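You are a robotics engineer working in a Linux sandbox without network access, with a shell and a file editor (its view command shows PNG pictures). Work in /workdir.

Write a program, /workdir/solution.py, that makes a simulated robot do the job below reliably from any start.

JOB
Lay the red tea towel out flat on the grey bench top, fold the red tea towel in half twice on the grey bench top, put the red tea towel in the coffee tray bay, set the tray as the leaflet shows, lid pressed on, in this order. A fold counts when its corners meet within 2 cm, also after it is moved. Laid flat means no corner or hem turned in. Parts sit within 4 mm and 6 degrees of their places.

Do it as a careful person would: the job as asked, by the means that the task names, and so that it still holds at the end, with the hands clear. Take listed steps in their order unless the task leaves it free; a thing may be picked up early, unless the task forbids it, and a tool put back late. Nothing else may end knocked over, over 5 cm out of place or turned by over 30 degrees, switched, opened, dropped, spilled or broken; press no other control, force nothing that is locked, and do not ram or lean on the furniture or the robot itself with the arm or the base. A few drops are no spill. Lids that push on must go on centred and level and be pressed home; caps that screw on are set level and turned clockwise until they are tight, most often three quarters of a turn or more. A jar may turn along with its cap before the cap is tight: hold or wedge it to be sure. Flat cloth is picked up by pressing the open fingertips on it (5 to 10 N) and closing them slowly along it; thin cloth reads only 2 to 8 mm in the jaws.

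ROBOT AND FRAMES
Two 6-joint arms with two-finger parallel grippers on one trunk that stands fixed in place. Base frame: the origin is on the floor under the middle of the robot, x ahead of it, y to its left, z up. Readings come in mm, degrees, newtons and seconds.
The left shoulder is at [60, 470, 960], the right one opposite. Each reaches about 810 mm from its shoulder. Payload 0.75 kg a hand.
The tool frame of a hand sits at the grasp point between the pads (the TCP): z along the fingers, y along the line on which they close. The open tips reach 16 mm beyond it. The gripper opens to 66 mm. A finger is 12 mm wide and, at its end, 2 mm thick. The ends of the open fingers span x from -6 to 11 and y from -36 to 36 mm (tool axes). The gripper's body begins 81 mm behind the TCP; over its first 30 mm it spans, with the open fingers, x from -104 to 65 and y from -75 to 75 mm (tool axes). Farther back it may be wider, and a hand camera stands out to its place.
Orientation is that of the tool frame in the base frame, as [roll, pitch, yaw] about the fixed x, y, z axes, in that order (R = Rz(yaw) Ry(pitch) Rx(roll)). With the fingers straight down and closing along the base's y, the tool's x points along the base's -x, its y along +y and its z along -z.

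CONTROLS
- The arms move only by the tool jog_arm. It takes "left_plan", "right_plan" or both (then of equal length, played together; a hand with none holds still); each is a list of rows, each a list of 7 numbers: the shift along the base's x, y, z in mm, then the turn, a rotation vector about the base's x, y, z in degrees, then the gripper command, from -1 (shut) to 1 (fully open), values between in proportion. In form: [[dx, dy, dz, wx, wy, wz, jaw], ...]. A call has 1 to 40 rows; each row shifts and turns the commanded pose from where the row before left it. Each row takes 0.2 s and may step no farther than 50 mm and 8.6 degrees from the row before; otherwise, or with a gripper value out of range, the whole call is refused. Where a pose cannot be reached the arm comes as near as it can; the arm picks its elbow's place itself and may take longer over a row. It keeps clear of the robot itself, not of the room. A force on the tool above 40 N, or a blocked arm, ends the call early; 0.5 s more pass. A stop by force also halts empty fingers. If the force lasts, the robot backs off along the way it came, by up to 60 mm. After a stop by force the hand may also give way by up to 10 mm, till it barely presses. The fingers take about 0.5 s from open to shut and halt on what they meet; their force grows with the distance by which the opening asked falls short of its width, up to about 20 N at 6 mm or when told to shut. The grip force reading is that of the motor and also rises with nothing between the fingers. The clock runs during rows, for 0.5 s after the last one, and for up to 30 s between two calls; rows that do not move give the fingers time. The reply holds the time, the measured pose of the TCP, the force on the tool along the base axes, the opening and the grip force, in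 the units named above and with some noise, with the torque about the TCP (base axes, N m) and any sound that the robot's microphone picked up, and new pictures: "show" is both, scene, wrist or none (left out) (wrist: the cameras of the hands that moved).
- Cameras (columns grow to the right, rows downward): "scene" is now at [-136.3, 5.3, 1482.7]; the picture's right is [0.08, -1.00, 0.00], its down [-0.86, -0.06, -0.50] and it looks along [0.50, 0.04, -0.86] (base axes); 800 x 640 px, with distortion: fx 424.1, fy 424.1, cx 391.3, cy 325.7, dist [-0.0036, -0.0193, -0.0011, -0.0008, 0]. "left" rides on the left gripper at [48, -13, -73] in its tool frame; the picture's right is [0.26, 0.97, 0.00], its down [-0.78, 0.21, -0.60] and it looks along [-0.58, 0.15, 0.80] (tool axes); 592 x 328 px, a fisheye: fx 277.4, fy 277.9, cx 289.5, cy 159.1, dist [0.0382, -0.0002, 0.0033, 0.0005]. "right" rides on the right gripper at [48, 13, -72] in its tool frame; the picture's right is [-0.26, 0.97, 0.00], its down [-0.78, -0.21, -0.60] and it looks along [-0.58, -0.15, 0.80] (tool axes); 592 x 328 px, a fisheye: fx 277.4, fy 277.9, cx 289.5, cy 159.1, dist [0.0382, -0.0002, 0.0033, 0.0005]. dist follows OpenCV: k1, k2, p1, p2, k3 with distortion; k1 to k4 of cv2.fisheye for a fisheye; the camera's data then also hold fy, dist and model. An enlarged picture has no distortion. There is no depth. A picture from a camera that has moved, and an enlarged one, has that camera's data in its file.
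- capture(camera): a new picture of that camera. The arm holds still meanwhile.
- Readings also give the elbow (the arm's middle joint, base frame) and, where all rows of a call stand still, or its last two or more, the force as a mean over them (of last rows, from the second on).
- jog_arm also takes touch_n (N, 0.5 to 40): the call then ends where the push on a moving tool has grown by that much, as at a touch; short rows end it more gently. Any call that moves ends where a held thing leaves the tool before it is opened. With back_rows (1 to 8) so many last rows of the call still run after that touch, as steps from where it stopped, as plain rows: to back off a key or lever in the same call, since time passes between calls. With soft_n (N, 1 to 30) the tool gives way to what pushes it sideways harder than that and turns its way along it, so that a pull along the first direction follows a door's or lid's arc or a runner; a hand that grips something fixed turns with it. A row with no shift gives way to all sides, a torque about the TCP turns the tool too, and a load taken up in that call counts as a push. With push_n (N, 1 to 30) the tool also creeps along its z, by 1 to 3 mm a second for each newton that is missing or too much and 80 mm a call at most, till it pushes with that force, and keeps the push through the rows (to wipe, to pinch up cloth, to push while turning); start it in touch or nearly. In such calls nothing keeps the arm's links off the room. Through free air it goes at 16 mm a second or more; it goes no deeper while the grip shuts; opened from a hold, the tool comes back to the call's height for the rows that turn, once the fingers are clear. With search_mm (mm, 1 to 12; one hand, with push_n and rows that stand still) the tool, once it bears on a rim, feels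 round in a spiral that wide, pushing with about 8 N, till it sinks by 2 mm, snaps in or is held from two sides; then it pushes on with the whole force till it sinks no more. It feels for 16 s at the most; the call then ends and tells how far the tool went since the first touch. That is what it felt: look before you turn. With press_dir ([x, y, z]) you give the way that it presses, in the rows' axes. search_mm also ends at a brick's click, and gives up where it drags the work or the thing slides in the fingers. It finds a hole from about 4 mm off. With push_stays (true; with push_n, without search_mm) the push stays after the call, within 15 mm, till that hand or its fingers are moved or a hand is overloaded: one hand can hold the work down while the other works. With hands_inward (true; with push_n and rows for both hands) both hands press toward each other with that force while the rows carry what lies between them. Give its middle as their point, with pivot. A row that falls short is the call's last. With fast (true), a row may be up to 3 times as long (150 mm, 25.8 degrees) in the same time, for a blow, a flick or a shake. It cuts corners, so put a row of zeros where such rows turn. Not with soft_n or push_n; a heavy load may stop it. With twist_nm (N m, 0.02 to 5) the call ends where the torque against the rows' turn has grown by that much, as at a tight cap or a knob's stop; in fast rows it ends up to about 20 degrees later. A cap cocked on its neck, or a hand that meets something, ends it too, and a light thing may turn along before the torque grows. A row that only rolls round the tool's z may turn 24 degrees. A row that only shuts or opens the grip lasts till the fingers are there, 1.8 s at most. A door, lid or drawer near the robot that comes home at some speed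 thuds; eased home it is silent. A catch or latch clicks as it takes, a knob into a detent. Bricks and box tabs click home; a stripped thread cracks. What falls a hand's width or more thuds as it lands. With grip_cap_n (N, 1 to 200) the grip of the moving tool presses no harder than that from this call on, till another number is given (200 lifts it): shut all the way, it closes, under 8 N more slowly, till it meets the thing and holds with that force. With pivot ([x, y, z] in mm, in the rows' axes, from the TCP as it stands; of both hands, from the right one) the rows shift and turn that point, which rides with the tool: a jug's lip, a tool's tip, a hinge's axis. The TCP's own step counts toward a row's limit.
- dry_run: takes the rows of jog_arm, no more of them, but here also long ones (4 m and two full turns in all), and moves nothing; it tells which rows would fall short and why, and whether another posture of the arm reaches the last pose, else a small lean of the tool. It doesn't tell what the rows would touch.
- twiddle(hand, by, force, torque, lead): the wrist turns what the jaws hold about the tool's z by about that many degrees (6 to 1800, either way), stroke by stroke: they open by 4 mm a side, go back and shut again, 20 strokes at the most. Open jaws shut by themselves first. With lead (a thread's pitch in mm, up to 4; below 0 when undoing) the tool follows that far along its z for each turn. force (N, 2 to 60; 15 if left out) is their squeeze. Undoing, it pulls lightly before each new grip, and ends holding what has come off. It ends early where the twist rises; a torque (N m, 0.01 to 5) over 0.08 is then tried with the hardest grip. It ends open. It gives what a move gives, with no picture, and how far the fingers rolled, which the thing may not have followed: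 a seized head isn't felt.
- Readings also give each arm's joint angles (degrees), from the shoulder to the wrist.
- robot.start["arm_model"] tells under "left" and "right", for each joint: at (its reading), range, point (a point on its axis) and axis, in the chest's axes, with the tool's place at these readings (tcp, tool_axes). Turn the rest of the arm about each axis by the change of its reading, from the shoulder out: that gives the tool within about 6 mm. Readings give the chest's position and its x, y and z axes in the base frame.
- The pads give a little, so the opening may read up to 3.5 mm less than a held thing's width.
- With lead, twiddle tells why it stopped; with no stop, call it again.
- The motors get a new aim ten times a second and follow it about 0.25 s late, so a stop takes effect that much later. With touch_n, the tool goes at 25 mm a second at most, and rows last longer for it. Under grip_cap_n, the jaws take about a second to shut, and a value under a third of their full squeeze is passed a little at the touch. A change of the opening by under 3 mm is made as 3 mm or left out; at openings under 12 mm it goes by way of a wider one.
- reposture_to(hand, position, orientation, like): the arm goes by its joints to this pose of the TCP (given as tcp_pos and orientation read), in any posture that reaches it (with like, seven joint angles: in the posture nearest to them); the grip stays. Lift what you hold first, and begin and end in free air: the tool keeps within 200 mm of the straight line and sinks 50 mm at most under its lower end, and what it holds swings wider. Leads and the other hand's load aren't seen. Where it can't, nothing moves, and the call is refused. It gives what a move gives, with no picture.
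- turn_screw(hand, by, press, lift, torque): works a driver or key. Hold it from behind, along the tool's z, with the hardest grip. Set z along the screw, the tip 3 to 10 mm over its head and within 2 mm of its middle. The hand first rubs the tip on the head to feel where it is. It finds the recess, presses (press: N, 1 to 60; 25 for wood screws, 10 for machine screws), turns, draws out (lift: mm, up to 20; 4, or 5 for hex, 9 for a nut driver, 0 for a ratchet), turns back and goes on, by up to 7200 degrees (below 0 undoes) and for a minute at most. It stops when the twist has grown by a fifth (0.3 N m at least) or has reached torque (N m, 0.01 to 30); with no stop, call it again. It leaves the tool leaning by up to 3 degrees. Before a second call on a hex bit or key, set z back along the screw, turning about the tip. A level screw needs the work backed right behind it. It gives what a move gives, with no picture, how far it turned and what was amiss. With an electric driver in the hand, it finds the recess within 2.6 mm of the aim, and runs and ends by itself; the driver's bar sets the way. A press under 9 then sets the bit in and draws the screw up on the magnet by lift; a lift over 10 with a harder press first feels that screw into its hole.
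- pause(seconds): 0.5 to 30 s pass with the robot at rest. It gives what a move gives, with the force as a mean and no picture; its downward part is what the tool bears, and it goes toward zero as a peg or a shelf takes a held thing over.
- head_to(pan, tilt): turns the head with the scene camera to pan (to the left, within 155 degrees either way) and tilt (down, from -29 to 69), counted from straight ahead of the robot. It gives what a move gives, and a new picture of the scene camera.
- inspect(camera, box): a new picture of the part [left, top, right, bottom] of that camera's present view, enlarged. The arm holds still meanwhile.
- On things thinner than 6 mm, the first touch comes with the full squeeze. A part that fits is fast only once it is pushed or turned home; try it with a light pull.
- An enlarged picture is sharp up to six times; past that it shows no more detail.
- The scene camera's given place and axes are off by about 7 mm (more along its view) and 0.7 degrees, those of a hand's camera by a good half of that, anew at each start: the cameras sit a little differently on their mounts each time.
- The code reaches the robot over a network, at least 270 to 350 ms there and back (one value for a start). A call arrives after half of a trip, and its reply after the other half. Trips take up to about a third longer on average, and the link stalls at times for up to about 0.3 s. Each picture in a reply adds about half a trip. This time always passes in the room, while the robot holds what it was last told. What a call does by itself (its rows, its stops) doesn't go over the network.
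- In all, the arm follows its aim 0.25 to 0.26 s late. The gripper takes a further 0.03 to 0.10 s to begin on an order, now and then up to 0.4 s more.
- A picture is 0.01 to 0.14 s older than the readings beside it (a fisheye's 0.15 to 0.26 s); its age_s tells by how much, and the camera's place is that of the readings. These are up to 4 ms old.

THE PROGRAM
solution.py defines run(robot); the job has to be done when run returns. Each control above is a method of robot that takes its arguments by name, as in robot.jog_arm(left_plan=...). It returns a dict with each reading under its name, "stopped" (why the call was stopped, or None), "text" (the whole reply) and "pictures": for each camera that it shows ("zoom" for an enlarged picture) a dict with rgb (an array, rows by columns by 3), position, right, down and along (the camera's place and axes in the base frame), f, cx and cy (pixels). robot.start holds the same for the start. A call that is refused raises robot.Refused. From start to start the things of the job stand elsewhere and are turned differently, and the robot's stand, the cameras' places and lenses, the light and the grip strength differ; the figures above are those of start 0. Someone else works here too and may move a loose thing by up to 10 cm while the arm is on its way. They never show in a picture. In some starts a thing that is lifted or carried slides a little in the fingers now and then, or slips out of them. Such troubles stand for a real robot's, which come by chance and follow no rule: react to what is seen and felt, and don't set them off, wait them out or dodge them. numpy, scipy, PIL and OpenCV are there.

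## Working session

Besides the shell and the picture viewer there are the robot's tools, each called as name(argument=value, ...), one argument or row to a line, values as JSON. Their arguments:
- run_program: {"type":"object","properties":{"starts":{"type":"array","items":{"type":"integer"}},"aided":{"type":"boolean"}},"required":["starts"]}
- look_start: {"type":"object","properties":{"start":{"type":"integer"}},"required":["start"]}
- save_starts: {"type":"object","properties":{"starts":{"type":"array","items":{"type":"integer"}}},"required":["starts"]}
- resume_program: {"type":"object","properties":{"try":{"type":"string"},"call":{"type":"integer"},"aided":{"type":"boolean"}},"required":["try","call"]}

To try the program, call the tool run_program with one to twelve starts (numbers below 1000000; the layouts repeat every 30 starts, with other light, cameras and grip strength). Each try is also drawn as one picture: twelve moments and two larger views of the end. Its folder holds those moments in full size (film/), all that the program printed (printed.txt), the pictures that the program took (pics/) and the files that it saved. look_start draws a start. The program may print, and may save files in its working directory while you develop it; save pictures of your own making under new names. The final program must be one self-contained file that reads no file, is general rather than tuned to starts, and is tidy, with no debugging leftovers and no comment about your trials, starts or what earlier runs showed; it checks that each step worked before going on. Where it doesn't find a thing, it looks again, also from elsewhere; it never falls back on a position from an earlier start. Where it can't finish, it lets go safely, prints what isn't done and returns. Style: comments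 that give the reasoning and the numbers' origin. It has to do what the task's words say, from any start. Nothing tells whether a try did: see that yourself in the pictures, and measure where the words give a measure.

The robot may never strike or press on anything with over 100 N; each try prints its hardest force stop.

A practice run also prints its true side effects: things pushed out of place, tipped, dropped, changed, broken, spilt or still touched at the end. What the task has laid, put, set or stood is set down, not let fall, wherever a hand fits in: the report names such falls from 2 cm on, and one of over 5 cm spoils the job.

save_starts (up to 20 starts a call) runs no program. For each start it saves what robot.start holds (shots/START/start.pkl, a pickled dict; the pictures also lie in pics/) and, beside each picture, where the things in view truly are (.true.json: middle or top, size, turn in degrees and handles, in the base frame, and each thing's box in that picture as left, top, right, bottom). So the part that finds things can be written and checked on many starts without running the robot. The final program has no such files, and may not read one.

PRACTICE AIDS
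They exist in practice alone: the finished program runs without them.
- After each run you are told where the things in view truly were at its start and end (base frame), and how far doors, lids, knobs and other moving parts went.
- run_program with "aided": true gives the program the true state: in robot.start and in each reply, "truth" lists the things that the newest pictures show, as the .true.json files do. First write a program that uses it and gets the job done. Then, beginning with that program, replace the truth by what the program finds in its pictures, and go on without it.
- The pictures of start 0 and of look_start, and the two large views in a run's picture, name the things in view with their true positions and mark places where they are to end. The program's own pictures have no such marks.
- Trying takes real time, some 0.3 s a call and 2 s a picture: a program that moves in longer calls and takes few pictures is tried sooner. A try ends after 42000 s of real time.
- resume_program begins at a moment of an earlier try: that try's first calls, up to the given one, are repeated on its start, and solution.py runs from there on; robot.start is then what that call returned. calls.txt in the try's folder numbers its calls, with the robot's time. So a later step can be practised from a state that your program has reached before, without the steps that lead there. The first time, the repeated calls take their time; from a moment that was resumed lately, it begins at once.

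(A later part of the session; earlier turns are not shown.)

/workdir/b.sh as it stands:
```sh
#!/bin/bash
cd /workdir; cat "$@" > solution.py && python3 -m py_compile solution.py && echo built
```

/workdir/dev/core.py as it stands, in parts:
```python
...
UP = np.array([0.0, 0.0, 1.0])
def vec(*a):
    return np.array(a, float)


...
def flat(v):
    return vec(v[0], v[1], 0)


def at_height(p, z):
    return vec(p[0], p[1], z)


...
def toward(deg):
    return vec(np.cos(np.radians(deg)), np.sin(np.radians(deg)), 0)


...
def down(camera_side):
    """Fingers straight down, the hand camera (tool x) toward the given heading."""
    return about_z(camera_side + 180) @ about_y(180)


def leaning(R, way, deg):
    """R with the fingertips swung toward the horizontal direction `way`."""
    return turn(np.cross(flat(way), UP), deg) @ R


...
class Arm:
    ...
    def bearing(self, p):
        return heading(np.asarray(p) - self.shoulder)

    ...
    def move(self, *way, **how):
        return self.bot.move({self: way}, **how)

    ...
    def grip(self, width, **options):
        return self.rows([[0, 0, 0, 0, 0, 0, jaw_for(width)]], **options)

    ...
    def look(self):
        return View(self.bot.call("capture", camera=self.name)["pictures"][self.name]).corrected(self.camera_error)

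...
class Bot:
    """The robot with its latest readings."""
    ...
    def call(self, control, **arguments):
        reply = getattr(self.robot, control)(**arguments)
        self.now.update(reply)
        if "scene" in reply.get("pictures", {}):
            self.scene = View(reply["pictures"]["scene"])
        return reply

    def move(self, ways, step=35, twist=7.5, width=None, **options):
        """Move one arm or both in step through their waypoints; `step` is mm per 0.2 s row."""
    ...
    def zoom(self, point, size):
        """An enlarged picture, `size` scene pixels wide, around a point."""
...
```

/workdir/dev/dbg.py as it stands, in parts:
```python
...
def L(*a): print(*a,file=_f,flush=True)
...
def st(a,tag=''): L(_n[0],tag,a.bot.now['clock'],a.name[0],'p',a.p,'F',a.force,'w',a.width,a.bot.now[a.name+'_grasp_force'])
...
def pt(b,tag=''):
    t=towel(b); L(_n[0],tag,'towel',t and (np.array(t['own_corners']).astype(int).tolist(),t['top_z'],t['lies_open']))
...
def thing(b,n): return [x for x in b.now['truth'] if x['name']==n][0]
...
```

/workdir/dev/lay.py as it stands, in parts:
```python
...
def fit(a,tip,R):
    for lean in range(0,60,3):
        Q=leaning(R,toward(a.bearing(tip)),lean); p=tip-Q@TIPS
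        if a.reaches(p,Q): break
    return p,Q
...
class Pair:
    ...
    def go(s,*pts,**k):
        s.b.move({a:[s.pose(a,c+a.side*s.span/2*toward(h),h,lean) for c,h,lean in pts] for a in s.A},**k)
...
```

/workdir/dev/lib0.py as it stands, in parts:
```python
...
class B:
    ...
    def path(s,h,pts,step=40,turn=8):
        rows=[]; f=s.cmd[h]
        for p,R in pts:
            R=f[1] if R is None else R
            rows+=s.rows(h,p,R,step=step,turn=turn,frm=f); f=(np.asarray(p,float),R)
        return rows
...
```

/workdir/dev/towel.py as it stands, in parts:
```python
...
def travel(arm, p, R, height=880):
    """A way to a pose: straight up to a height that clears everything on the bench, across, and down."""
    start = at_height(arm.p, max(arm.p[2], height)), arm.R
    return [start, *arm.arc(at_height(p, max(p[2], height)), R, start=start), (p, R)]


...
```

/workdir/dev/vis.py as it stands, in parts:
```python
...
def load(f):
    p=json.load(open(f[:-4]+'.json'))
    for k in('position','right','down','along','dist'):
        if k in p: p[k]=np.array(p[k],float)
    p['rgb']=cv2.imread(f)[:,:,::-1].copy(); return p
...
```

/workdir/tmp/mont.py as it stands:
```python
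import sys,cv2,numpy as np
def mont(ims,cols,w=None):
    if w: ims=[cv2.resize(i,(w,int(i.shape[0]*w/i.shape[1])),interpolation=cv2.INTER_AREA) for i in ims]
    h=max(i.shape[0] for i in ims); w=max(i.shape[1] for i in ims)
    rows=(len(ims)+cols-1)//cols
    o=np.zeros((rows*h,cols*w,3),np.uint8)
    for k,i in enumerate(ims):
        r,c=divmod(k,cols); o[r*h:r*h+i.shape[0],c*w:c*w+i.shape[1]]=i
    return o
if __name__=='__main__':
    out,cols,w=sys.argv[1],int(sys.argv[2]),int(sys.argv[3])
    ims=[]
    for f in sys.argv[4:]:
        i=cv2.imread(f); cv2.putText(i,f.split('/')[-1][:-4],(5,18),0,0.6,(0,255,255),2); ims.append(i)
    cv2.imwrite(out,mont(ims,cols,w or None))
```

```bash
cd /workdir; cat dev/lay.py dev/dbg.py dev/e.py dev/wrap.py be.sh z.sh last.sh; ls runs | tail -20
```

```text
def quad(s):
    c=sorted(s.corners,key=lambda c:c.point[0]); n=sorted(c[:2],key=lambda c:-c.point[1]); f=sorted(c[-2:],key=lambda c:-c.point[1])
    return [k.point for k in (n[0],n[1],f[0],f[1])]
def fit(a,tip,R):
    for lean in range(0,60,3):
        Q=leaning(R,toward(a.bearing(tip)),lean); p=tip-Q@TIPS
        if a.reaches(p,Q): break
    return p,Q
def drag(b,a,spot,shift,push=3):
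    R=leaning(down(a.bearing(spot)+180),toward(a.bearing(spot)),10); p=at_height(spot,BENCH+3)-TIP*R[:,2]
    a.move(*travel(a,p+25*UP,R),width=0,step=45); a.go(p+8*UP,R,step=10)
    a.rows([[0,0,0,0,0,0,-1]]*8,push_n=push,press_dir=[0,0,-1])
    n=int(np.linalg.norm(shift)/3)+1
    a.rows([[*(shift/n),0,0,0,-1]]*n,push_n=push,press_dir=[0,0,-1])
    a.go(a.p+40*UP); park(b,a)
def near(b,p):
    C=corners(b); return flat(C[np.argmin(np.hypot(*(C-p)[:,:2].T))])
def diag(c,u,v,outer=12,width=38,ang=45):
    h=Hem(c,u,v); mid=unit(h.leg+h.other_leg); h.inward=unit(np.sin(np.radians(ang))*h.leg+np.cos(np.radians(ang))*h.other_leg); h.width=width; h.offset=mid*outer+h.inward*(width/2); return h
class Pair:
    def __init__(s,b,span,h0=None):
        s.b=b; s.A=(b.left,b.right); s.span=span; s.h0=heading(tips(b.left)-tips(b.right)) if h0 is None else h0; s.R={a:a.R for a in s.A}
    def pose(s,a,tip,h,lean): return fit(a,tip,leaning(about_z(h-s.h0)@s.R[a],toward(h-90),lean))
    def go(s,*pts,**k):
        s.b.move({a:[s.pose(a,c+a.side*s.span/2*toward(h),h,lean) for c,h,lean in pts] for a in s.A},**k)
    def each(s,T,h,*ds,**k):
        s.b.move({a:[s.pose(a,T[a]+d,h,lean) for d,lean in ds] for a in s.A},**k)
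def slew(b,frm,to,push=3):
    """two-hand press-drag; frm/to = {arm: point}"""
    A=list(frm); R={a:leaning(down(a.bearing(frm[a])+180),toward(a.bearing(frm[a])),15) for a in A}
    def pose(a,p,z): return fit(a,at_height(p,z),about_z(a.bearing(p)-a.bearing(frm[a]))@R[a])
    b.move({a:travel(a,*pose(a,frm[a],775)) for a in A},width=0,step=45); b.move({a:[pose(a,frm[a],752)] for a in A},step=10)
    opt=dict(push_n=push,press_dir=[0,0,-1])
    b.call('jog_arm',**{a.name+'_plan':still(a,8) for a in A},**opt)
    for a in A: st(a,'pressed')
    c0,c1=[sum(x.values())/2 for x in (frm,to)]; h0,h1=[heading(x[A[0]]-x[A[1]]) for x in (frm,to)]; half=dist(*frm.values())/2+3
    for k in range(3):
        b.move({a:[pose(a,c0+(c1-c0)*t+(1 if a is A[0] else -1)*half*toward(h0+(h1-h0)*t),tips(a)[2]) for t in (k+np.array([1,2,3])/3)/3] for a in A},step=4,**opt); b.call('capture',camera='scene'); pt(b)
        for a in A: st(a,'  ')
    b.move({a:[(a.p+45*UP,None)] for a in A},step=12)

def rel(b,a):
    b.call('capture',camera='scene'); C=corners(b); d=C[np.argsort(np.linalg.norm(C-a.tips,axis=1))[0]]-a.tips; return d
def slay(b,H,shifts,width,length,c,lean=40,th=90,h0=90,last=25):
    l,r=b.left,b.right; e=toward(th); n=toward(th-90); P=Pair(b,width-H[l].along-H[r].along-2,h0); m=flat(l.tips+r.tips)/2; hang=length-H[l].depth; u=toward(h0-90)
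    P.go((m+20*u+800*UP,h0,0),(m+0.35*length*u+(740+0.75*hang)*UP,h0,0),(c-40*n+(hang+35)*UP,th,0),step=30); st(l); st(r); b.call('pause',seconds=0.5); b.zoom(vec(430,0,900),400); pt(b,'hang')
    if not (holding(l) and holding(r)): return
    P.go(*[(c+s*n+z*UP,th,k) for s,z,k in ((-65,hang+18,0),(45,hang-27,5),(length/2,length/2,15))],step=12); st(l); st(r); v=b.zoom(c+60*n,260); pt(b,'laid'); L('call',_n[0])
    T={}
    for a in (l,r):
        t=Hem(c+a.side*width/2*e,-a.side*e,n,H[a].along); t.corner=t.seen(v,55); T[a]=t; L('   scene',t.corner,'+shift',t.corner+shifts[a]); t.corner=t.corner+shifts[a]
    def goal():
        u=unit(T[l].corner-T[r].corner)
        return {a:at_height(T[a].corner-a.side*(H[a].along+1)*u+H[a].depth*np.cross(u,UP),740) for a in (l,r)}
    P.each(goal(),th,(0.6*length/2*n+0.72*length/2*UP,15),step=12)
    for s,z,k in ((45,75,lean),(14,40,lean),(0,last,lean)):
        P.each(goal(),th,(s*n+z*UP,k),step=9)
        for a in (l,r): p=T[a].seen(a.look(),25); L('   hand',p,'tips',a.tips); T[a].corner=p
        pt(b)
    b.zoom(c+60*n,260); pt(b); L('call',_n[0])
    if not (holding(l) and holding(r)): return
    b.move({a:[(a.p,None)] for a in (l,r)},width=34); b.call('pause',seconds=0.5)
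    b.move({a:[(a.p-50*a.R[:,2],None)] for a in (l,r)},step=12); park(b,l,r); return True
def flip(b,H,T,width,length,c,lean=35,th=90,h0=90,last=25,lift=None):
    """hybrid flip away from the robot; c = middle of the open edge; T = far corners now (arm frames)"""
    l,r=b.left,b.right; e=toward(th); n=toward(th+90); P=Pair(b,width-H[l].along-H[r].along-2,h0); m=flat(l.tips+r.tips)/2; rad=length/2-H[l].depth; f=c+length/2*n
    P.go((m+790*UP,h0,0),((m+flat(f))/2+10*n+(740+0.7*rad)*UP,(h0+th)/2,-lean*.3),(f+15*n+(lift or rad+12)*UP,th,-lean*.6),step=12); st(l); st(r); v=b.zoom(c+60*n,300); pt(b,'lifted'); L('call',_n[0])
    if not (holding(l) and holding(r)): return
    P.go((f-5*n+rad*UP,th,-lean*.8),(f-0.5*rad*n+0.82*rad*UP,th,-lean),step=12); v=b.zoom(c+60*n,300); pt(b)
    C=corners(b); C=C[np.argsort(C[:,2])[:2]]; C=C[np.argsort(-C@e)]
    if width<200: C=np.array([C.mean(0)+width*e,C.mean(0)])
    T={a:Hem(C[i]+T[a],-a.side*e,n,H[a].along) for i,a in enumerate((l,r))}
    def goal():
        u=unit(T[l].corner-T[r].corner)
        return {a:at_height(T[a].corner-a.side*(H[a].along+1)*u-H[a].depth*np.cross(u,UP),740) for a in (l,r)}
    for s,z in ((0.28*rad,0.62*rad),(10,42),(0,last)):
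        P.each(goal(),th,(s*n+z*UP,-lean),step=9)
        for a in (l,r): p=T[a].seen(a.look(),25); L('   hand',p,'tips',a.tips); T[a].corner=p
        pt(b)
    b.zoom(c+60*n,260); L('call',_n[0])
    if not (holding(l) and holding(r)): return
    b.move({a:[(a.p,None)] for a in (l,r)},width=34); b.call('pause',seconds=0.5); l.look(); r.look(); pt(b,'open')
    b.move({a:[(a.p-50*a.R[:,2],None)] for a in (l,r)},step=12); park(b,l,r); return True
def pinch2(bot,hems,Rs=None,push=6,thick=0.2,sweep=1.0,bias=0.0):
    Rs = dict(Rs) if Rs else {arm: upright(arm, hem.spot, hem.inward) for arm, hem in hems.items()}
    def over(arm, height, tilt=0):
        R = leaning(Rs[arm], hems[arm].inward, tilt)
        return at_height(hems[arm].spot, height) - R @ TIPS, R
    bot.move({arm: travel(arm, *over(arm, BENCH + 40, -9)) for arm in hems}, width=FULL_WIDTH, step=45)
    shifts, touch, slope = {}, {}, {}
    for arm, hem in hems.items():
        ok=arm.calibrate(); L('   calibrated',ok,arm.camera_error)
        shifts[arm] = hem.seen(arm.look(), 30) - hem.corner; L('   coarse',shifts[arm])
        hem.corner = hem.corner + shifts[arm]
    for arm, hem in hems.items():
        arm.move(over(arm, BENCH + 25, -9), over(arm, BENCH + 12, -9), step=12, width=hem.width + 6)
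        level_fingers(arm, hem.inward); L('   level %.1f'%(rotation_vector(arm.R@Rs[arm].T)@np.cross(hem.inward,UP)),tips(arm))
        Rs[arm], touch[arm] = arm.R, tips(arm)[2]
        slope[arm] = arm.R[2, 1] * flat(arm.R[:, 1])
        arm.move((arm.p + 20 * UP, None), over(arm, touch[arm] + 14), step=12, width=hem.width)
    for arm, hem in hems.items():
        centre = tips(arm); c0=hem.corner
        hem.corner = hem.seen(arm.look(), 25, lambda p: touch[arm] + (p - centre) @ slope[arm]); L('   fine',hem.corner-c0)
        arm.settle(*over(arm, touch[arm] + 6), step=8); L('   off aim',arm.p-over(arm,touch[arm]+6)[0])
    L('call',_n[0]); plans={}
    for arm, hem in hems.items():
        widths = np.append(np.linspace(arm.width, 12, 7), [0, 0, 0])
        rolls = np.diff(np.degrees(thick / np.maximum(widths, 14))); rolls[0] += bias
        plans[arm.name+'_plan']=still(arm, 8) + [[*(sweep * less / 2 * hem.inward), *(roll * np.cross(hem.inward, UP)), jaw_for(width)] for less, roll, width in zip(-np.diff(widths), rolls, widths[1:])]
        arm.jaw=-1
    bot.call('jog_arm',**{k:np.array(v).tolist() for k,v in plans.items()},push_n=push,press_dir=[0,0,-1])
    for arm in hems: st(arm,'closed'); arm.look()
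    bot.move({arm:[(arm.p+40*UP,None)] for arm in hems},step=8)
    for arm in hems: st(arm,'raised'); arm.look()
    return shifts if all(map(holding,hems)) else None
def votes_of(view):
    cloth=red(view); light=view.rgb.max(2); bare=(light>0.4*np.percentile(light,90))&(cloth==0)
    return cloth.astype(np.float32)-cv2.erode(bare.astype(np.uint8),np.ones((3,3),np.uint8))
def plan(view,votes,centre,u,na,nb):
    a,b=np.mgrid[-na:na+1,-nb:nb+1]; uv=view.pixel(at_height(centre,BENCH+2)+a[...,None]*u+b[...,None]*np.cross(UP,u)).astype(np.float32)
    return cv2.remap(votes,uv[...,0],uv[...,1],cv2.INTER_LINEAR)
def find_end(view,centre,h,width,reach=60,swing=24):
    """middle and outward heading of a free end"""
    votes=votes_of(view); w=int(width/2); a,b=np.mgrid[-55:56,-w-10:w+11]
    out=np.maximum(a,abs(b)-width/2); T=(np.where(abs(out)<10,-np.sign(out),0)).astype(np.float32); best=(-1e9,)
    for t in np.arange(-swing,swing+.1,1):
        u=toward(h+t); _,s,_,(j,i)=cv2.minMaxLoc(cv2.matchTemplate(plan(view,votes,centre,u,55+reach,w+10+reach),T,cv2.TM_CCORR))
        if s>best[0]: best=(s,centre+(i-reach)*u+(j-reach)*np.cross(UP,u),h+t)
    L('   end %.2f'%(best[0]/abs(T).sum()),best[1],best[2]); return best[1:]
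def crease(view,end,h,width,half):
    u=toward(h); M=plan(view,votes_of(view),end-half*u,u,60,int(width/2)); n=M.shape[1]
    return [half+60-int(np.argmin(M[:,k].sum(1).cumsum())) for k in (slice(n-45,n-15),slice(15,45))]
def flip2(b,H,sh,width,length,F,hf,hold,lean,loop,last=24,span=None):
    l,r=b.left,b.right; A=(l,r); u=toward(hf); P=Pair(b,span or dist(l.tips,r.tips)); h0=P.h0; m=flat(l.tips+r.tips)/2; half=length/2; rad=half-hold; th=hf+90; shift=(sh[l]+sh[r])/2; L('span',P.span,h0)
    P.go((m+790*UP,h0,0),((m+flat(F))/2+(740+0.7*rad)*UP,(h0+th)/2,-lean*.3),(F+(rad+67)*UP,th,-lean*.6),(F-25*u+(rad+12)*UP,th,-lean*.8),(F-28*u+(rad-22)*UP,th,-lean*.8),step=14); st(l); st(r); v=b.zoom(F+half/2*u,300); pt(b,'apex'); L('call',_n[0])
    if not (holding(l) and holding(r)): return
    end,h=find_end(v,F+half*u-shift,hf,width); u=toward(h); e=toward(h+90); th=h+90; L('   B',crease(v,end,h,width,half),'want',half-loop)
    z=0.55*rad; mid=end+shift+(H[r].along-H[l].along)/2*e; g=vec(-5,-5)
    at=lambda g:{a:mid+a.side*P.span/2*e+(g[i]-hold)*u for i,a in enumerate(A)}
    P.each(at(g),th,(-0.85*rad*u+0.8*rad*UP,-lean),step=12)
    for k in range(4):
        P.each(at(g),th,(-z*u+z*UP,-lean),step=9); v=b.zoom(F+half/2*u,240); B=np.array(crease(v,end,h,width,half)); L('   g',g,'B',B,l.tips,r.tips); pt(b)
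        over=B-(half-loop)
        if over.max()<2.5: break
        g=g+np.clip(1.4*over,0,18)
    P.each(at(g),th,(-52*u+55*UP,-lean),step=9)
    T={a:Hem(end+sh[a]+a.side*width/2*e,-a.side*e,-u,H[a].along) for a in (l,r)}
    for s,z in ((24,38),(9,last)):
        for a in (l,r): p=T[a].seen(a.look(),25); L('   hand',p-T[a].corner,'tips',a.tips); T[a].corner=p
        extra=(width-H[l].along-H[r].along-P.span)/2
        P.each({a:at_height(T[a].corner-a.side*(H[a].along+extra)*e-hold*u,740) for a in (l,r)},th,(-s*u+z*UP,-lean),step=9); v=b.zoom(F+half/2*u,220); L(z,'   B',crease(v,end,h,width,half)); pt(b)
    L('call',_n[0]); l.look(); r.look()
    if not (holding(l) and holding(r)): return
    b.move({a:[(a.p,None)] for a in (l,r)},width=16); b.call('pause',seconds=0.5); pt(b,'open')
    b.move({a:[fit(a,a.tips+d,a.R) for d in (25*u-6*UP,55*u-8*UP,60*u+30*UP)] for a in (l,r)},step=8); pt(b); park(b,l,r); v=b.zoom(F+half/2*u,200); L('   B',crease(v,end,h,width,half)); return True
import pickle
np.set_printoptions(precision=1,suppress=True,linewidth=170)
_f=open('log.txt','w'); _n=[0]
def L(*a): print(*a,file=_f,flush=True)
_call=Bot.call
def _c(self,control,**k):
    r=_call(self,control,**k); _n[0]+=1
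    if r.get('stopped'): L('   STOP',_n[0],r['stopped'][:100])
    for l in r['text'].split('\n'):
        if 'sound' in l or 'short' in l: L('   ',_n[0],l[:140])
    return r
Bot.call=_c
def st(a,tag=''): L(_n[0],tag,a.bot.now['clock'],a.name[0],'p',a.p,'F',a.force,'w',a.width,a.bot.now[a.name+'_grasp_force'])
def towel(b):
    t=[x for x in b.now.get('truth',[]) if x['name']=='red tea towel']
    return t[0] if t else None
def pt(b,tag=''):
    t=towel(b); L(_n[0],tag,'towel',t and (np.array(t['own_corners']).astype(int).tolist(),t['top_z'],t['lies_open']))
def corners(b): return np.array(towel(b)['own_corners'],float)
def thing(b,n): return [x for x in b.now['truth'] if x['name']==n][0]
def look(b,tag,yc=-30):
    v=b.zoom(vec(430,yc,740),400); s=Spread(v); pt(b,tag)
    L('  area %.0f'%(s.area/1000),[(c.point[:2].astype(int).tolist(),int(c.angle),int(c.blunt)) for c in s.corners]); return s
_k=[0]
def dbg(im): _k[0]+=1; cv2.imwrite('dbg%03d.png'%_k[0],im)
def run(robot):
    b=Bot(robot); l,r=b.left,b.right; b.call('head_to',pan=25,tilt=50); tray=vec(392,430,755)
    drag(b,l,vec(392,-8,740),vec(-15,105,0)); v=b.zoom(vec(380,90,740),240); pt(b,'dragged'); L('call',_n[0]); end,h=find_end(v,vec(475,115,740),10,150); u=toward(h); e=toward(h+90)
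    H={l:Hem(end+75*e,-e,-u,78,48)}
    sh=pinch2(b,H,thick=3,bias=0.7); b.zoom(vec(420,90,760),240); pt(b); L('call',_n[0])
    if sh is None or l.width<4: return
    R=l.R; m=flat(l.tips); bay=at_height(tray,745)+vec(0,83,0); Q=down(90)
    l.move(*[fit(l,p,R) for p in (m+830*UP-20*u,m+930*UP-90*u,m+985*UP-110*u)],step=15); b.zoom(vec(400,90,860),300); pt(b,'up'); st(l)
    l.move(*[fit(l,bay+vec(x,0,z),Q) for x,z in ((-140,240),(-140,190))],step=25); b.zoom(bay+80*UP,300); pt(b,'over')
    l.move(*[fit(l,bay+vec(x,0,z),Q) for x,z in ((-60,160),(20,105))],step=10); b.zoom(bay+40*UP,260); pt(b)
    l.move(*[fit(l,bay+vec(x,0,z),Q) for x,z in ((62,50),(74,26))],step=10); b.zoom(bay+40*UP,260); l.look(); pt(b); st(l); L('call',_n[0])
    l.grip(40); b.call('pause',seconds=.5); l.go(l.p+60*UP,step=10); l.go(l.p+vec(-50,150,150)); b.zoom(bay,200); pt(b,'end'); L('call',_n[0])
_run=run
def run(robot):
    try: _run(robot)
    except Exception:
        import traceback; L(traceback.format_exc()[-900:])
#!/bin/bash
cd /workdir; ./b.sh dev/core.py dev/towel.py dev/pinch.py dev/dbg.py dev/lay.py dev/e.py dev/wrap.py
#!/bin/bash
# z.sh n cols width [kind]: log of newest run + montage of its last n zooms
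cd /workdir; d=$(./last.sh); cat $d/log.txt | cut -c1-190; python3 tmp/mont.py tmp/m.png ${2:-3} ${3:-520} $(ls $d/pics/*${4-zoom}.png | tail -${1:-6})
#!/bin/bash
ls -d /workdir/runs/* | sort | tail -1
046_start2
047_start2
048_start2
049_start2
050_start2
051_start2
052_start2
053_start2
054_start2
055_start2
056_start2
057_start2
058_start2
059_start2
060_start2
061_start2
062_start2
063_start2
064_start2
065_start2
```

```bash
cd /workdir
cat > dev/e.py <<'E'
def run(robot):
    b=Bot(robot); l,r=b.left,b.right; b.call('head_to',pan=25,tilt=50); tray=vec(392,430,755); u=toward(23); l.jaw=-1
    R=l.R; m=flat(l.tips); bay=at_height(tray,745)+vec(0,83,0); Q=down(90)
    l.move(*[fit(l,p,R) for p in (m+830*UP-20*u,m+930*UP-90*u,m+985*UP-110*u)],step=15); b.zoom(vec(400,90,860),300); pt(b,'up'); st(l)
    l.move(*[fit(l,bay+vec(x,0,z),Q) for x,z in ((-140,240),(-140,190))],step=25); b.zoom(bay+80*UP,300); pt(b,'over')
    l.move(*[fit(l,bay+vec(x,0,z),Q) for x,z in ((-60,160),(20,105))],step=10); b.zoom(bay+40*UP,260); pt(b)
    l.move(*[fit(l,bay+vec(x,0,z),Q) for x,z in ((62,50),(74,26))],step=10); b.zoom(bay+40*UP,260); l.look(); pt(b); st(l); L('call',_n[0])
    l.grip(16); b.call('pause',seconds=.5); l.look(); pt(b,'open'); l.go(l.p+vec(25,0,0),step=8); l.go(l.p+60*UP,step=10); l.go(l.p+vec(-50,150,150)); b.zoom(bay,200); pt(b,'end'); L('call',_n[0])
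E
./be.sh
```

```text
built
```

resume_program(
  try="runs/065_start2",
  call=260,
  aided=true,
)

```text
start 2: the program ran to its end; ended at 525 s after 17 calls; force stops 0; side effects: none; picture: runs/066_start2/film.png
truly, at the start (base frame, mm): red tea towel middle [332.0, 327.0, 761.0], its own corners [[353.0, 397.0, 743.0], [428.0, 305.0, 763.0], [341.0, 194.0, 741.0], [248.0, 415.0, 741.0]], 26% lying open; grey bench top top [575.0, 10.0, 740.0], turned -90.0 degrees; coffee tray bay top [395.0, -17.0, 745.0], turned -90.0 degrees; espresso cup middle [280.0, -345.0, 777.0], turned -94.0 degrees; espresso cup middle [364.0, -351.0, 777.0], turned -94.0 degrees; espresso cup middle [275.0, -429.0, 777.0], turned -94.0 degrees; espresso cup middle [345.0, -438.0, 777.0], turned 4.0 degrees; sugar pot middle [448.0, -356.0, 779.0], turned -94.0 degrees; milk flask middle [535.0, -395.0, 786.0], turned 73.0 degrees; sugar pot lid middle [455.0, -427.0, 762.0], turned 178.0 degrees; coffee tray middle [395.0, -100.0, 755.0], turned -90.0 degrees; crockery board middle [397.0, -395.0, 744.0], turned -94.0 degrees; leaflet middle [705.0, -180.0, 873.0], turned -90.0 degrees
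truly, at the end (base frame, mm): red tea towel middle [409.0, 508.0, 751.0], its own corners [[508.0, 468.0, 755.0], [517.0, 458.0, 773.0], [510.0, 457.0, 770.0], [506.0, 466.0, 748.0]], 26% lying open; grey bench top top [575.0, 10.0, 740.0], turned -90.0 degrees; coffee tray bay top [394.0, 513.0, 745.0], turned -91.0 degrees; espresso cup middle [280.0, -345.0, 777.0], turned -94.0 degrees; espresso cup middle [364.0, -351.0, 777.0], turned -94.0 degrees; espresso cup middle [275.0, -429.0, 777.0], turned -94.0 degrees; espresso cup middle [345.0, -438.0, 777.0], turned 4.0 degrees; sugar pot middle [448.0, -356.0, 779.0], turned -94.0 degrees; milk flask middle [535.0, -395.0, 786.0], turned 73.0 degrees; sugar pot lid middle [455.0, -427.0, 762.0], turned 178.0 degrees; coffee tray middle [392.0, 430.0, 755.0], turned -91.0 degrees; crockery board middle [397.0, -395.0, 744.0], turned -94.0 degrees
```

```bash
cd /workdir; ./z.sh 6 3 520
```

```text
3 up towel ([[354, 22, 1002], [358, 13, 1007], [341, 37, 1034], [350, 16, 992]], 1034.0, 0.09)
3  499.6 l p [ 329.6   45.8 1004.9] F [ 1.5  0.3 -3.1] w 3.8 27.6
5 over towel ([[258, 476, 953], [255, 464, 959], [249, 492, 983], [257, 472, 943]], 983.0, 0.07)
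7  towel ([[420, 476, 865], [414, 464, 872], [415, 492, 896], [420, 472, 856]], 896.0, 0.16)
10  towel ([[475, 475, 788], [467, 464, 795], [471, 493, 819], [474, 472, 778]], 819.0, 0.21)
10  514.1 l p [466.2 509.4 787.8] F [-4.9  0.4  1.7] w 3.8 26.8
call 10
13 open towel ([[500, 469, 772], [501, 470, 793], [492, 462, 799], [505, 466, 748]], 800.0, 0.25)
17 end towel ([[508, 468, 755], [517, 458, 773], [510, 457, 770], [506, 466, 748]], 773.0, 0.26)
call 17
```

View /workdir/tmp/m.png

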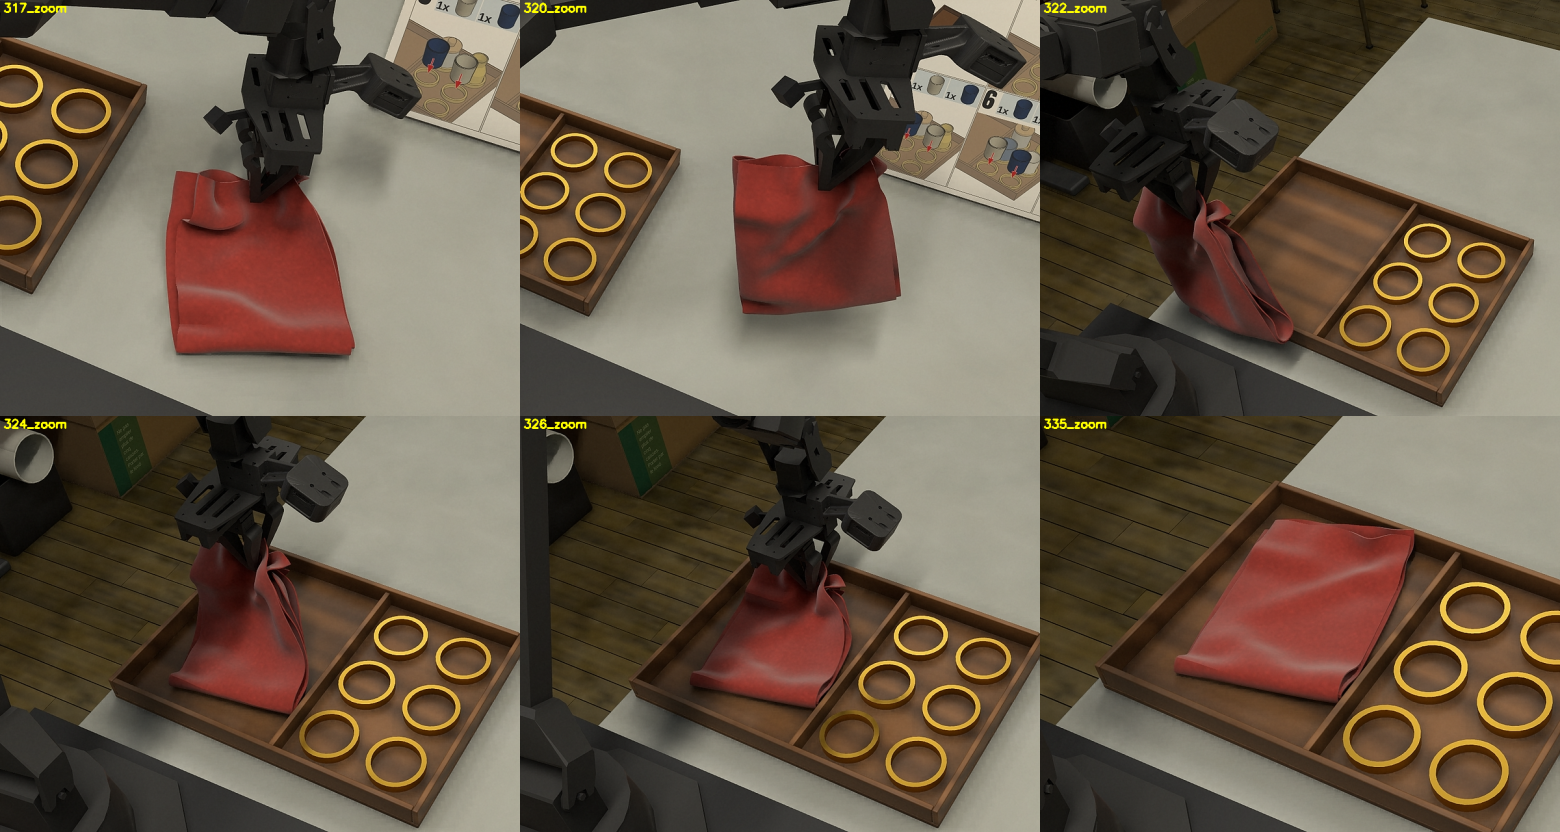

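```bash
cd /workdir; ls runs/005_start0/pics runs/010*/; python3 - <<'E'
import json
t=json.load(open('/workdir/shots/0/pics/'+[f for f in __import__('os').listdir('/workdir/shots/0/pics') if f.endswith('scene.true.json')][0]))
for x in (t if isinstance(t,list) else t.get('things',t)): print(x)
E
```

```text
runs/005_start0/pics:
000_left.json
000_left.png
000_right.json
000_right.png
000_scene.json
000_scene.png
001_scene.json
001_scene.png
004_scene.json
004_scene.png
005_zoom.json
005_zoom.png
006_zoom.json
006_zoom.png
007_zoom.json
007_zoom.png
008_zoom.json
008_zoom.png
009_zoom.json
009_zoom.png
010_zoom.json
010_zoom.png

runs/010_start2/:
cal.pkl
calls.txt
film
film.png
log.txt
pics
printed.txt
solution.py

runs/010_start3/:
cal.pkl
calls.txt
film
film.png
log.txt
pics
printed.txt
solution.py

runs/010_start7/:
cal.pkl
calls.txt
film
film.png
log.txt
pics
printed.txt
solution.py
{'name': 'red tea towel', 'centre': [454.0, 464.0, 760.0], 'corners': [[521.0, 536.0, 767.0], [369.0, 550.0, 741.0], [368.0, 385.0, 747.0], [540.0, 422.0, 748.0]], 'top_z': 806.0, 'own_corners': [[468.0, 531.0, 741.0], [540.0, 422.0, 748.0], [477.0, 410.0, 784.0], [369.0, 550.0, 741.0]], 'lies_open': 0.27, 'box': [155, 216, 255, 292]}
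{'name': 'grey bench top', 'top': [625.0, 160.0, 740.0], 'size': [1230.0, 790.0], 'yaw': -90.0}
{'name': 'coffee tray bay', 'top': [445.0, 133.0, 745.0], 'size': [186.0, 240.0], 'yaw': -90.0}
{'name': 'espresso cup', 'centre': [314.0, -205.0, 777.0], 'size': [54.0, 53.0, 58.0], 'yaw': -88.0, 'tilt': 0, 'foot_top_z': [748.0, 806.0], 'box': [500, 296, 534, 334]}
{'name': 'espresso cup', 'centre': [398.0, -202.0, 777.0], 'size': [54.0, 53.0, 58.0], 'yaw': -88.0, 'tilt': 0, 'foot_top_z': [748.0, 806.0], 'box': [497, 262, 528, 298]}
{'name': 'espresso cup', 'centre': [584.0, -310.0, 777.0], 'size': [54.0, 53.0, 58.0], 'yaw': 0.0, 'tilt': 0, 'foot_top_z': [748.0, 806.0], 'box': [538, 200, 569, 235]}
{'name': 'espresso cup', 'centre': [396.0, -332.0, 775.0], 'size': [54.0, 53.0, 58.0], 'yaw': -52.0, 'tilt': 19, 'foot_top_z': [735.0, 814.0], 'box': [556, 267, 595, 304]}
{'name': 'sugar pot', 'centre': [482.0, -199.0, 779.0], 'size': [51.0, 50.0, 62.0], 'yaw': -88.0, 'tilt': 0, 'foot_top_z': [748.0, 810.0], 'box': [493, 230, 523, 266]}
{'name': 'milk flask', 'centre': [617.0, -209.0, 782.0], 'size': [49.0, 48.0, 75.0], 'yaw': -23.0, 'tilt': 16, 'foot_top_z': [737.0, 827.0], 'box': [494, 184, 519, 223]}
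{'name': 'sugar pot lid', 'centre': [485.0, -283.0, 762.0], 'size': [53.0, 53.0, 29.0], 'yaw': -88.0, 'tilt': 0, 'foot_top_z': [748.0, 777.0], 'box': [530, 247, 556, 267]}
{'name': 'coffee tray', 'centre': [445.0, 50.0, 755.0], 'size': [370.0, 256.0, 30.0], 'yaw': -90.0, 'tilt': 0, 'foot_top_z': [740.0, 770.0], 'box': [294, 211, 479, 322]}
```

```bash
cd /workdir; python3 tmp/mont.py tmp/m.png 3 640 runs/005_start0/pics/0*_zoom.png
```

```text
(no output)
```

View /workdir/tmp/m.png

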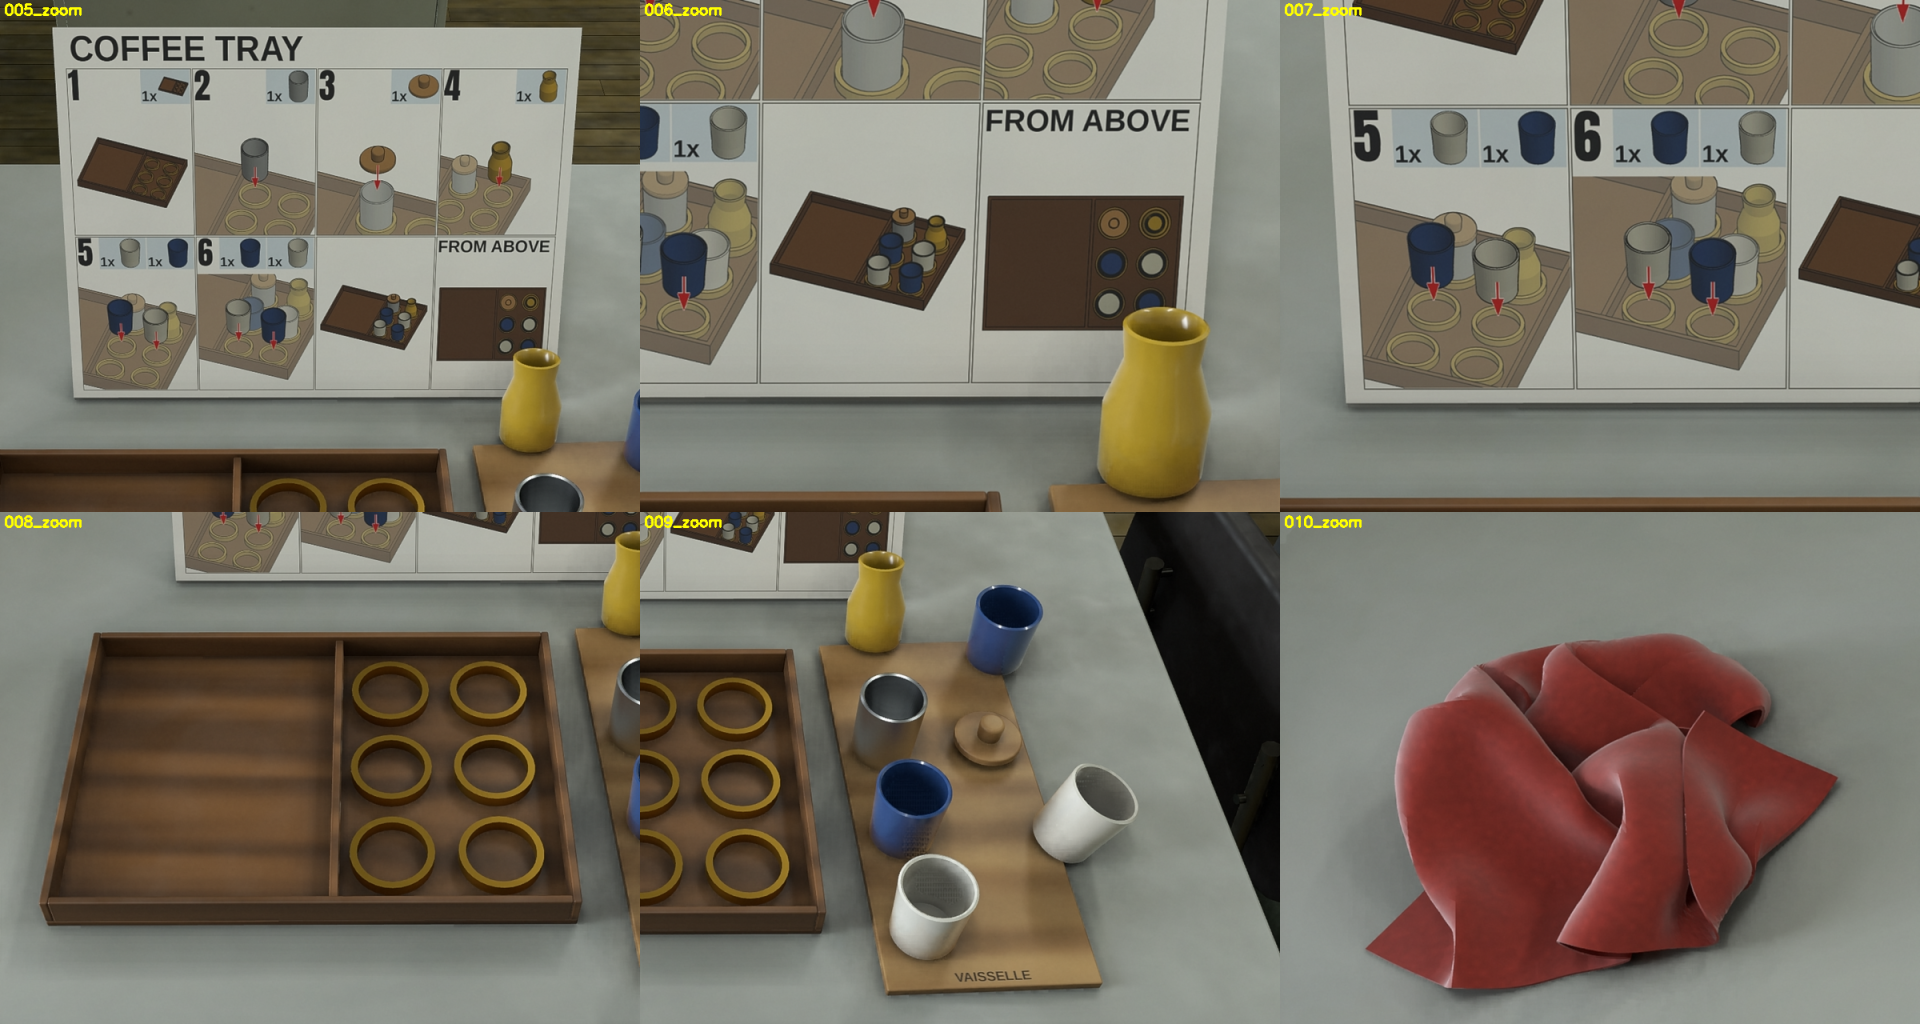

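```bash
cd /workdir; cat > tmp/lay.py <<'E'
import json,glob,numpy as np,cv2,sys
sys.path.insert(0,'dev')
ims=[]; 
for s in range(30):
    f=glob.glob(f'shots/{s}/pics/*scene.true.json')[0]; t=json.load(open(f)); t=t if isinstance(t,list) else t['things']
    tray=[x for x in t if x['name']=='coffee tray'][0]['centre']
    it=[x for x in t if x['name'] in('espresso cup','sugar pot','milk flask','sugar pot lid')]
    P=np.array([x['centre'][:2] for x in it]); D=np.linalg.norm(P[:,None]-P[None],axis=2)+np.eye(len(P))*999
    r=np.linalg.norm(P-[60,-470],axis=1)
    print(s,tray[:2],len(it),'rmax %.0f rmin %.0f dmin %.0f'%(r.max(),r.min(),D.min()),' '.join('%s(%d,%d)%s'%({'espresso cup':'c','sugar pot':'P','milk flask':'F','sugar pot lid':'L'}[x['name']],x['centre'][0]-tray[0],x['centre'][1]-tray[1],'t%d'%x['tilt'] if x['tilt'] else '') for x in it))
E
python3 tmp/lay.py
```

```text
0 [445.0, 50.0] 7 rmax 615 rmin 363 dmin 84 c(-131,-255) c(-47,-252) c(139,-360) c(-49,-382)t19 P(37,-249) F(172,-259)t16 L(40,-333)
1 [495.0, -100.0] 7 rmax 586 rmin 314 dmin 73 c(-129,-299) c(-46,-248) c(129,-381)t15 c(-46,-332) P(27,-252) F(136,-239) L(38,-332)
2 [395.0, -100.0] 7 rmax 481 rmin 219 dmin 71 c(-115,-245) c(-31,-251) c(-120,-329) c(-50,-338) P(53,-256) F(140,-295) L(60,-327)
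3 [445.0, -150.0] 7 rmax 541 rmin 277 dmin 82 c(-107,-242) c(-23,-246) c(-108,-336) c(-26,-330) P(61,-249) F(155,-293) L(58,-333)
4 [445.0, 0.0] 7 rmax 587 rmin 335 dmin 84 c(-118,-249) c(-34,-247) c(-62,-381)t15 c(149,-331) P(50,-246) F(155,-241) L(51,-330)
5 [395.0, -100.0] 7 rmax 478 rmin 208 dmin 84 c(-130,-248) c(-46,-248) c(-130,-332) c(-45,-341) P(38,-248) F(137,-297) L(75,-377)t17
6 [395.0, -50.0] 7 rmax 488 rmin 223 dmin 84 c(-130,-248) c(-46,-248) c(-130,-332) c(-46,-332) P(38,-248) F(136,-294) L(41,-360)
7 [395.0, -150.0] 7 rmax 475 rmin 232 dmin 81 c(-106,-280) c(-31,-249) c(-97,-381)t18 c(-8,-333) P(53,-246) F(134,-244) L(92,-336)
8 [445.0, -50.0] 7 rmax 581 rmin 262 dmin 83 c(-130,-248) c(-43,-229) c(-134,-345) c(-46,-332) P(38,-248) F(171,-251)t16 L(101,-375)t19
9 [445.0, -100.0] 7 rmax 498 rmin 265 dmin 65 c(-130,-248) c(-46,-248) c(-122,-341) c(2,-328) P(38,-248) F(101,-263) L(100,-340)
10 [445.0, -50.0] 7 rmax 564 rmin 275 dmin 84 c(-124,-257) c(-40,-255) c(-122,-341) c(-38,-339) P(44,-253) F(150,-243) L(169,-340)t24
11 [445.0, 0.0] 7 rmax 561 rmin 290 dmin 84 c(-130,-248) c(-46,-248) c(-130,-332) c(-46,-332) P(38,-248) F(147,-292) L(30,-372)t22
12 [445.0, 0.0] 7 rmax 557 rmin 294 dmin 78 c(-124,-252) c(-52,-281) c(-123,-336) c(-20,-363) P(44,-250) F(126,-249) L(79,-348)
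13 [395.0, -50.0] 7 rmax 517 rmin 223 dmin 77 c(-127,-254) c(-43,-254) c(-128,-338) c(145,-341) P(41,-255) F(155,-254) L(-25,-329)
14 [395.0, 0.0] 7 rmax 508 rmin 262 dmin 76 c(-111,-244) c(-27,-248) c(-115,-328) c(132,-349) P(57,-252) F(131,-269) L(3,-335)
15 [445.0, -100.0] 7 rmax 556 rmin 290 dmin 87 c(-124,-244) c(-31,-277) c(150,-368) c(-78,-377)t16 P(71,-255) F(158,-250) L(12,-375)t20
16 [495.0, 0.0] 7 rmax 669 rmin 331 dmin 84 c(-132,-254) c(-48,-253) c(-131,-338) c(-5,-333) P(36,-251) F(167,-178) L(98,-338)
17 [445.0, -50.0] 7 rmax 578 rmin 255 dmin 84 c(-130,-248) c(-46,-248) c(-134,-376)t20 c(-46,-332) P(38,-248) F(174,-274)t14 L(144,-354)
18 [445.0, -100.0] 7 rmax 532 rmin 264 dmin 70 c(-140,-271) c(-46,-243) c(145,-322) c(-48,-327) P(51,-236) F(120,-247) L(36,-329)
19 [495.0, -150.0] 7 rmax 584 rmin 305 dmin 84 c(-130,-248) c(-46,-248) c(-130,-332) c(-46,-332) P(53,-255) F(147,-273) L(145,-357)
20 [495.0, -50.0] 7 rmax 590 rmin 328 dmin 81 c(-120,-258) c(-36,-254) c(-116,-342) c(131,-378)t16 P(48,-250) F(129,-246) L(43,-376)t20
21 [395.0, 0.0] 7 rmax 550 rmin 247 dmin 84 c(-130,-248) c(-46,-248) c(-130,-332) c(11,-343) P(38,-248) F(178,-272)t12 L(97,-343)
22 [445.0, 0.0] 7 rmax 584 rmin 299 dmin 84 c(-113,-251) c(-29,-246) c(-100,-379)t19 c(-24,-330) P(55,-240) F(162,-265) L(145,-363)t17
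23 [445.0, -100.0] 7 rmax 520 rmin 258 dmin 72 c(-130,-248) c(-46,-248) c(-130,-332) c(-46,-332) P(25,-238) F(120,-248) L(133,-330)
24 [395.0, -50.0] 7 rmax 475 rmin 235 dmin 81 c(-122,-240) c(-37,-282) c(-121,-324) c(-40,-368)t18 P(46,-238) F(121,-288) L(47,-322)
25 [495.0, -50.0] 7 rmax 632 rmin 336 dmin 84 c(-130,-248) c(-46,-287) c(-101,-380)t15 c(137,-336) P(38,-248) F(175,-255)t14 L(38,-332)
26 [445.0, -150.0] 7 rmax 560 rmin 264 dmin 81 c(-130,-248) c(-50,-261) c(-123,-355) c(-41,-352) P(38,-248) F(174,-294)t14 L(50,-330)
27 [445.0, -50.0] 7 rmax 569 rmin 271 dmin 84 c(-130,-245) c(-46,-244) c(-130,-329) c(-47,-355) P(38,-244) F(169,-289)t19 L(59,-325)
28 [395.0, -50.0] 7 rmax 506 rmin 208 dmin 83 c(-126,-240) c(-42,-244) c(-139,-351) c(-47,-372)t18 P(41,-247) F(148,-270) L(53,-347)
29 [395.0, 0.0] 7 rmax 527 rmin 249 dmin 79 c(-128,-253) c(-45,-249) c(-125,-337) c(-48,-354) P(39,-245) F(142,-247) L(70,-332)
```

```bash
cd /workdir; cat > dev/e.py <<'E'
def run(robot):
    b=Bot(robot); l,r=b.left,b.right; T=b.now['truth']; pickle.dump(T,open('truth.pkl','wb'))
    tray=vec(*thing(b,'coffee tray')['centre']); r.move(*travel(r,vec(200,-800,1000),down(120)),step=45)
    b.call('head_to',pan=-18,tilt=50)
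    b.zoom(tray+vec(20,-290,20),250); b.zoom(tray+vec(0,-20,0),220); b.zoom(tray+vec(300,-80,110),230)
    items=[x for x in T if x['name'] in('espresso cup','sugar pot','milk flask','sugar pot lid')]
    for x in items[2:]: b.zoom(vec(*x['centre']),70)
    for x in items[3:]:
        top=at_height(x['centre'],x['foot_top_z'][1])
        for side in (0,180):
            R=leaning(down(r.bearing(top)+side),toward(r.bearing(top)),20); r.move(*travel(r,top-50*R[:,2],R,900),step=45); r.look()
    for side in (0,180):
        top=tray+vec(0,-95,110); R=leaning(down(r.bearing(top)+side),toward(r.bearing(top)),20); r.move(*travel(r,top,R,900),step=45); r.look(); b.zoom(tray+vec(0,-20,0),220)
E
./be.sh
```

```text
built
```

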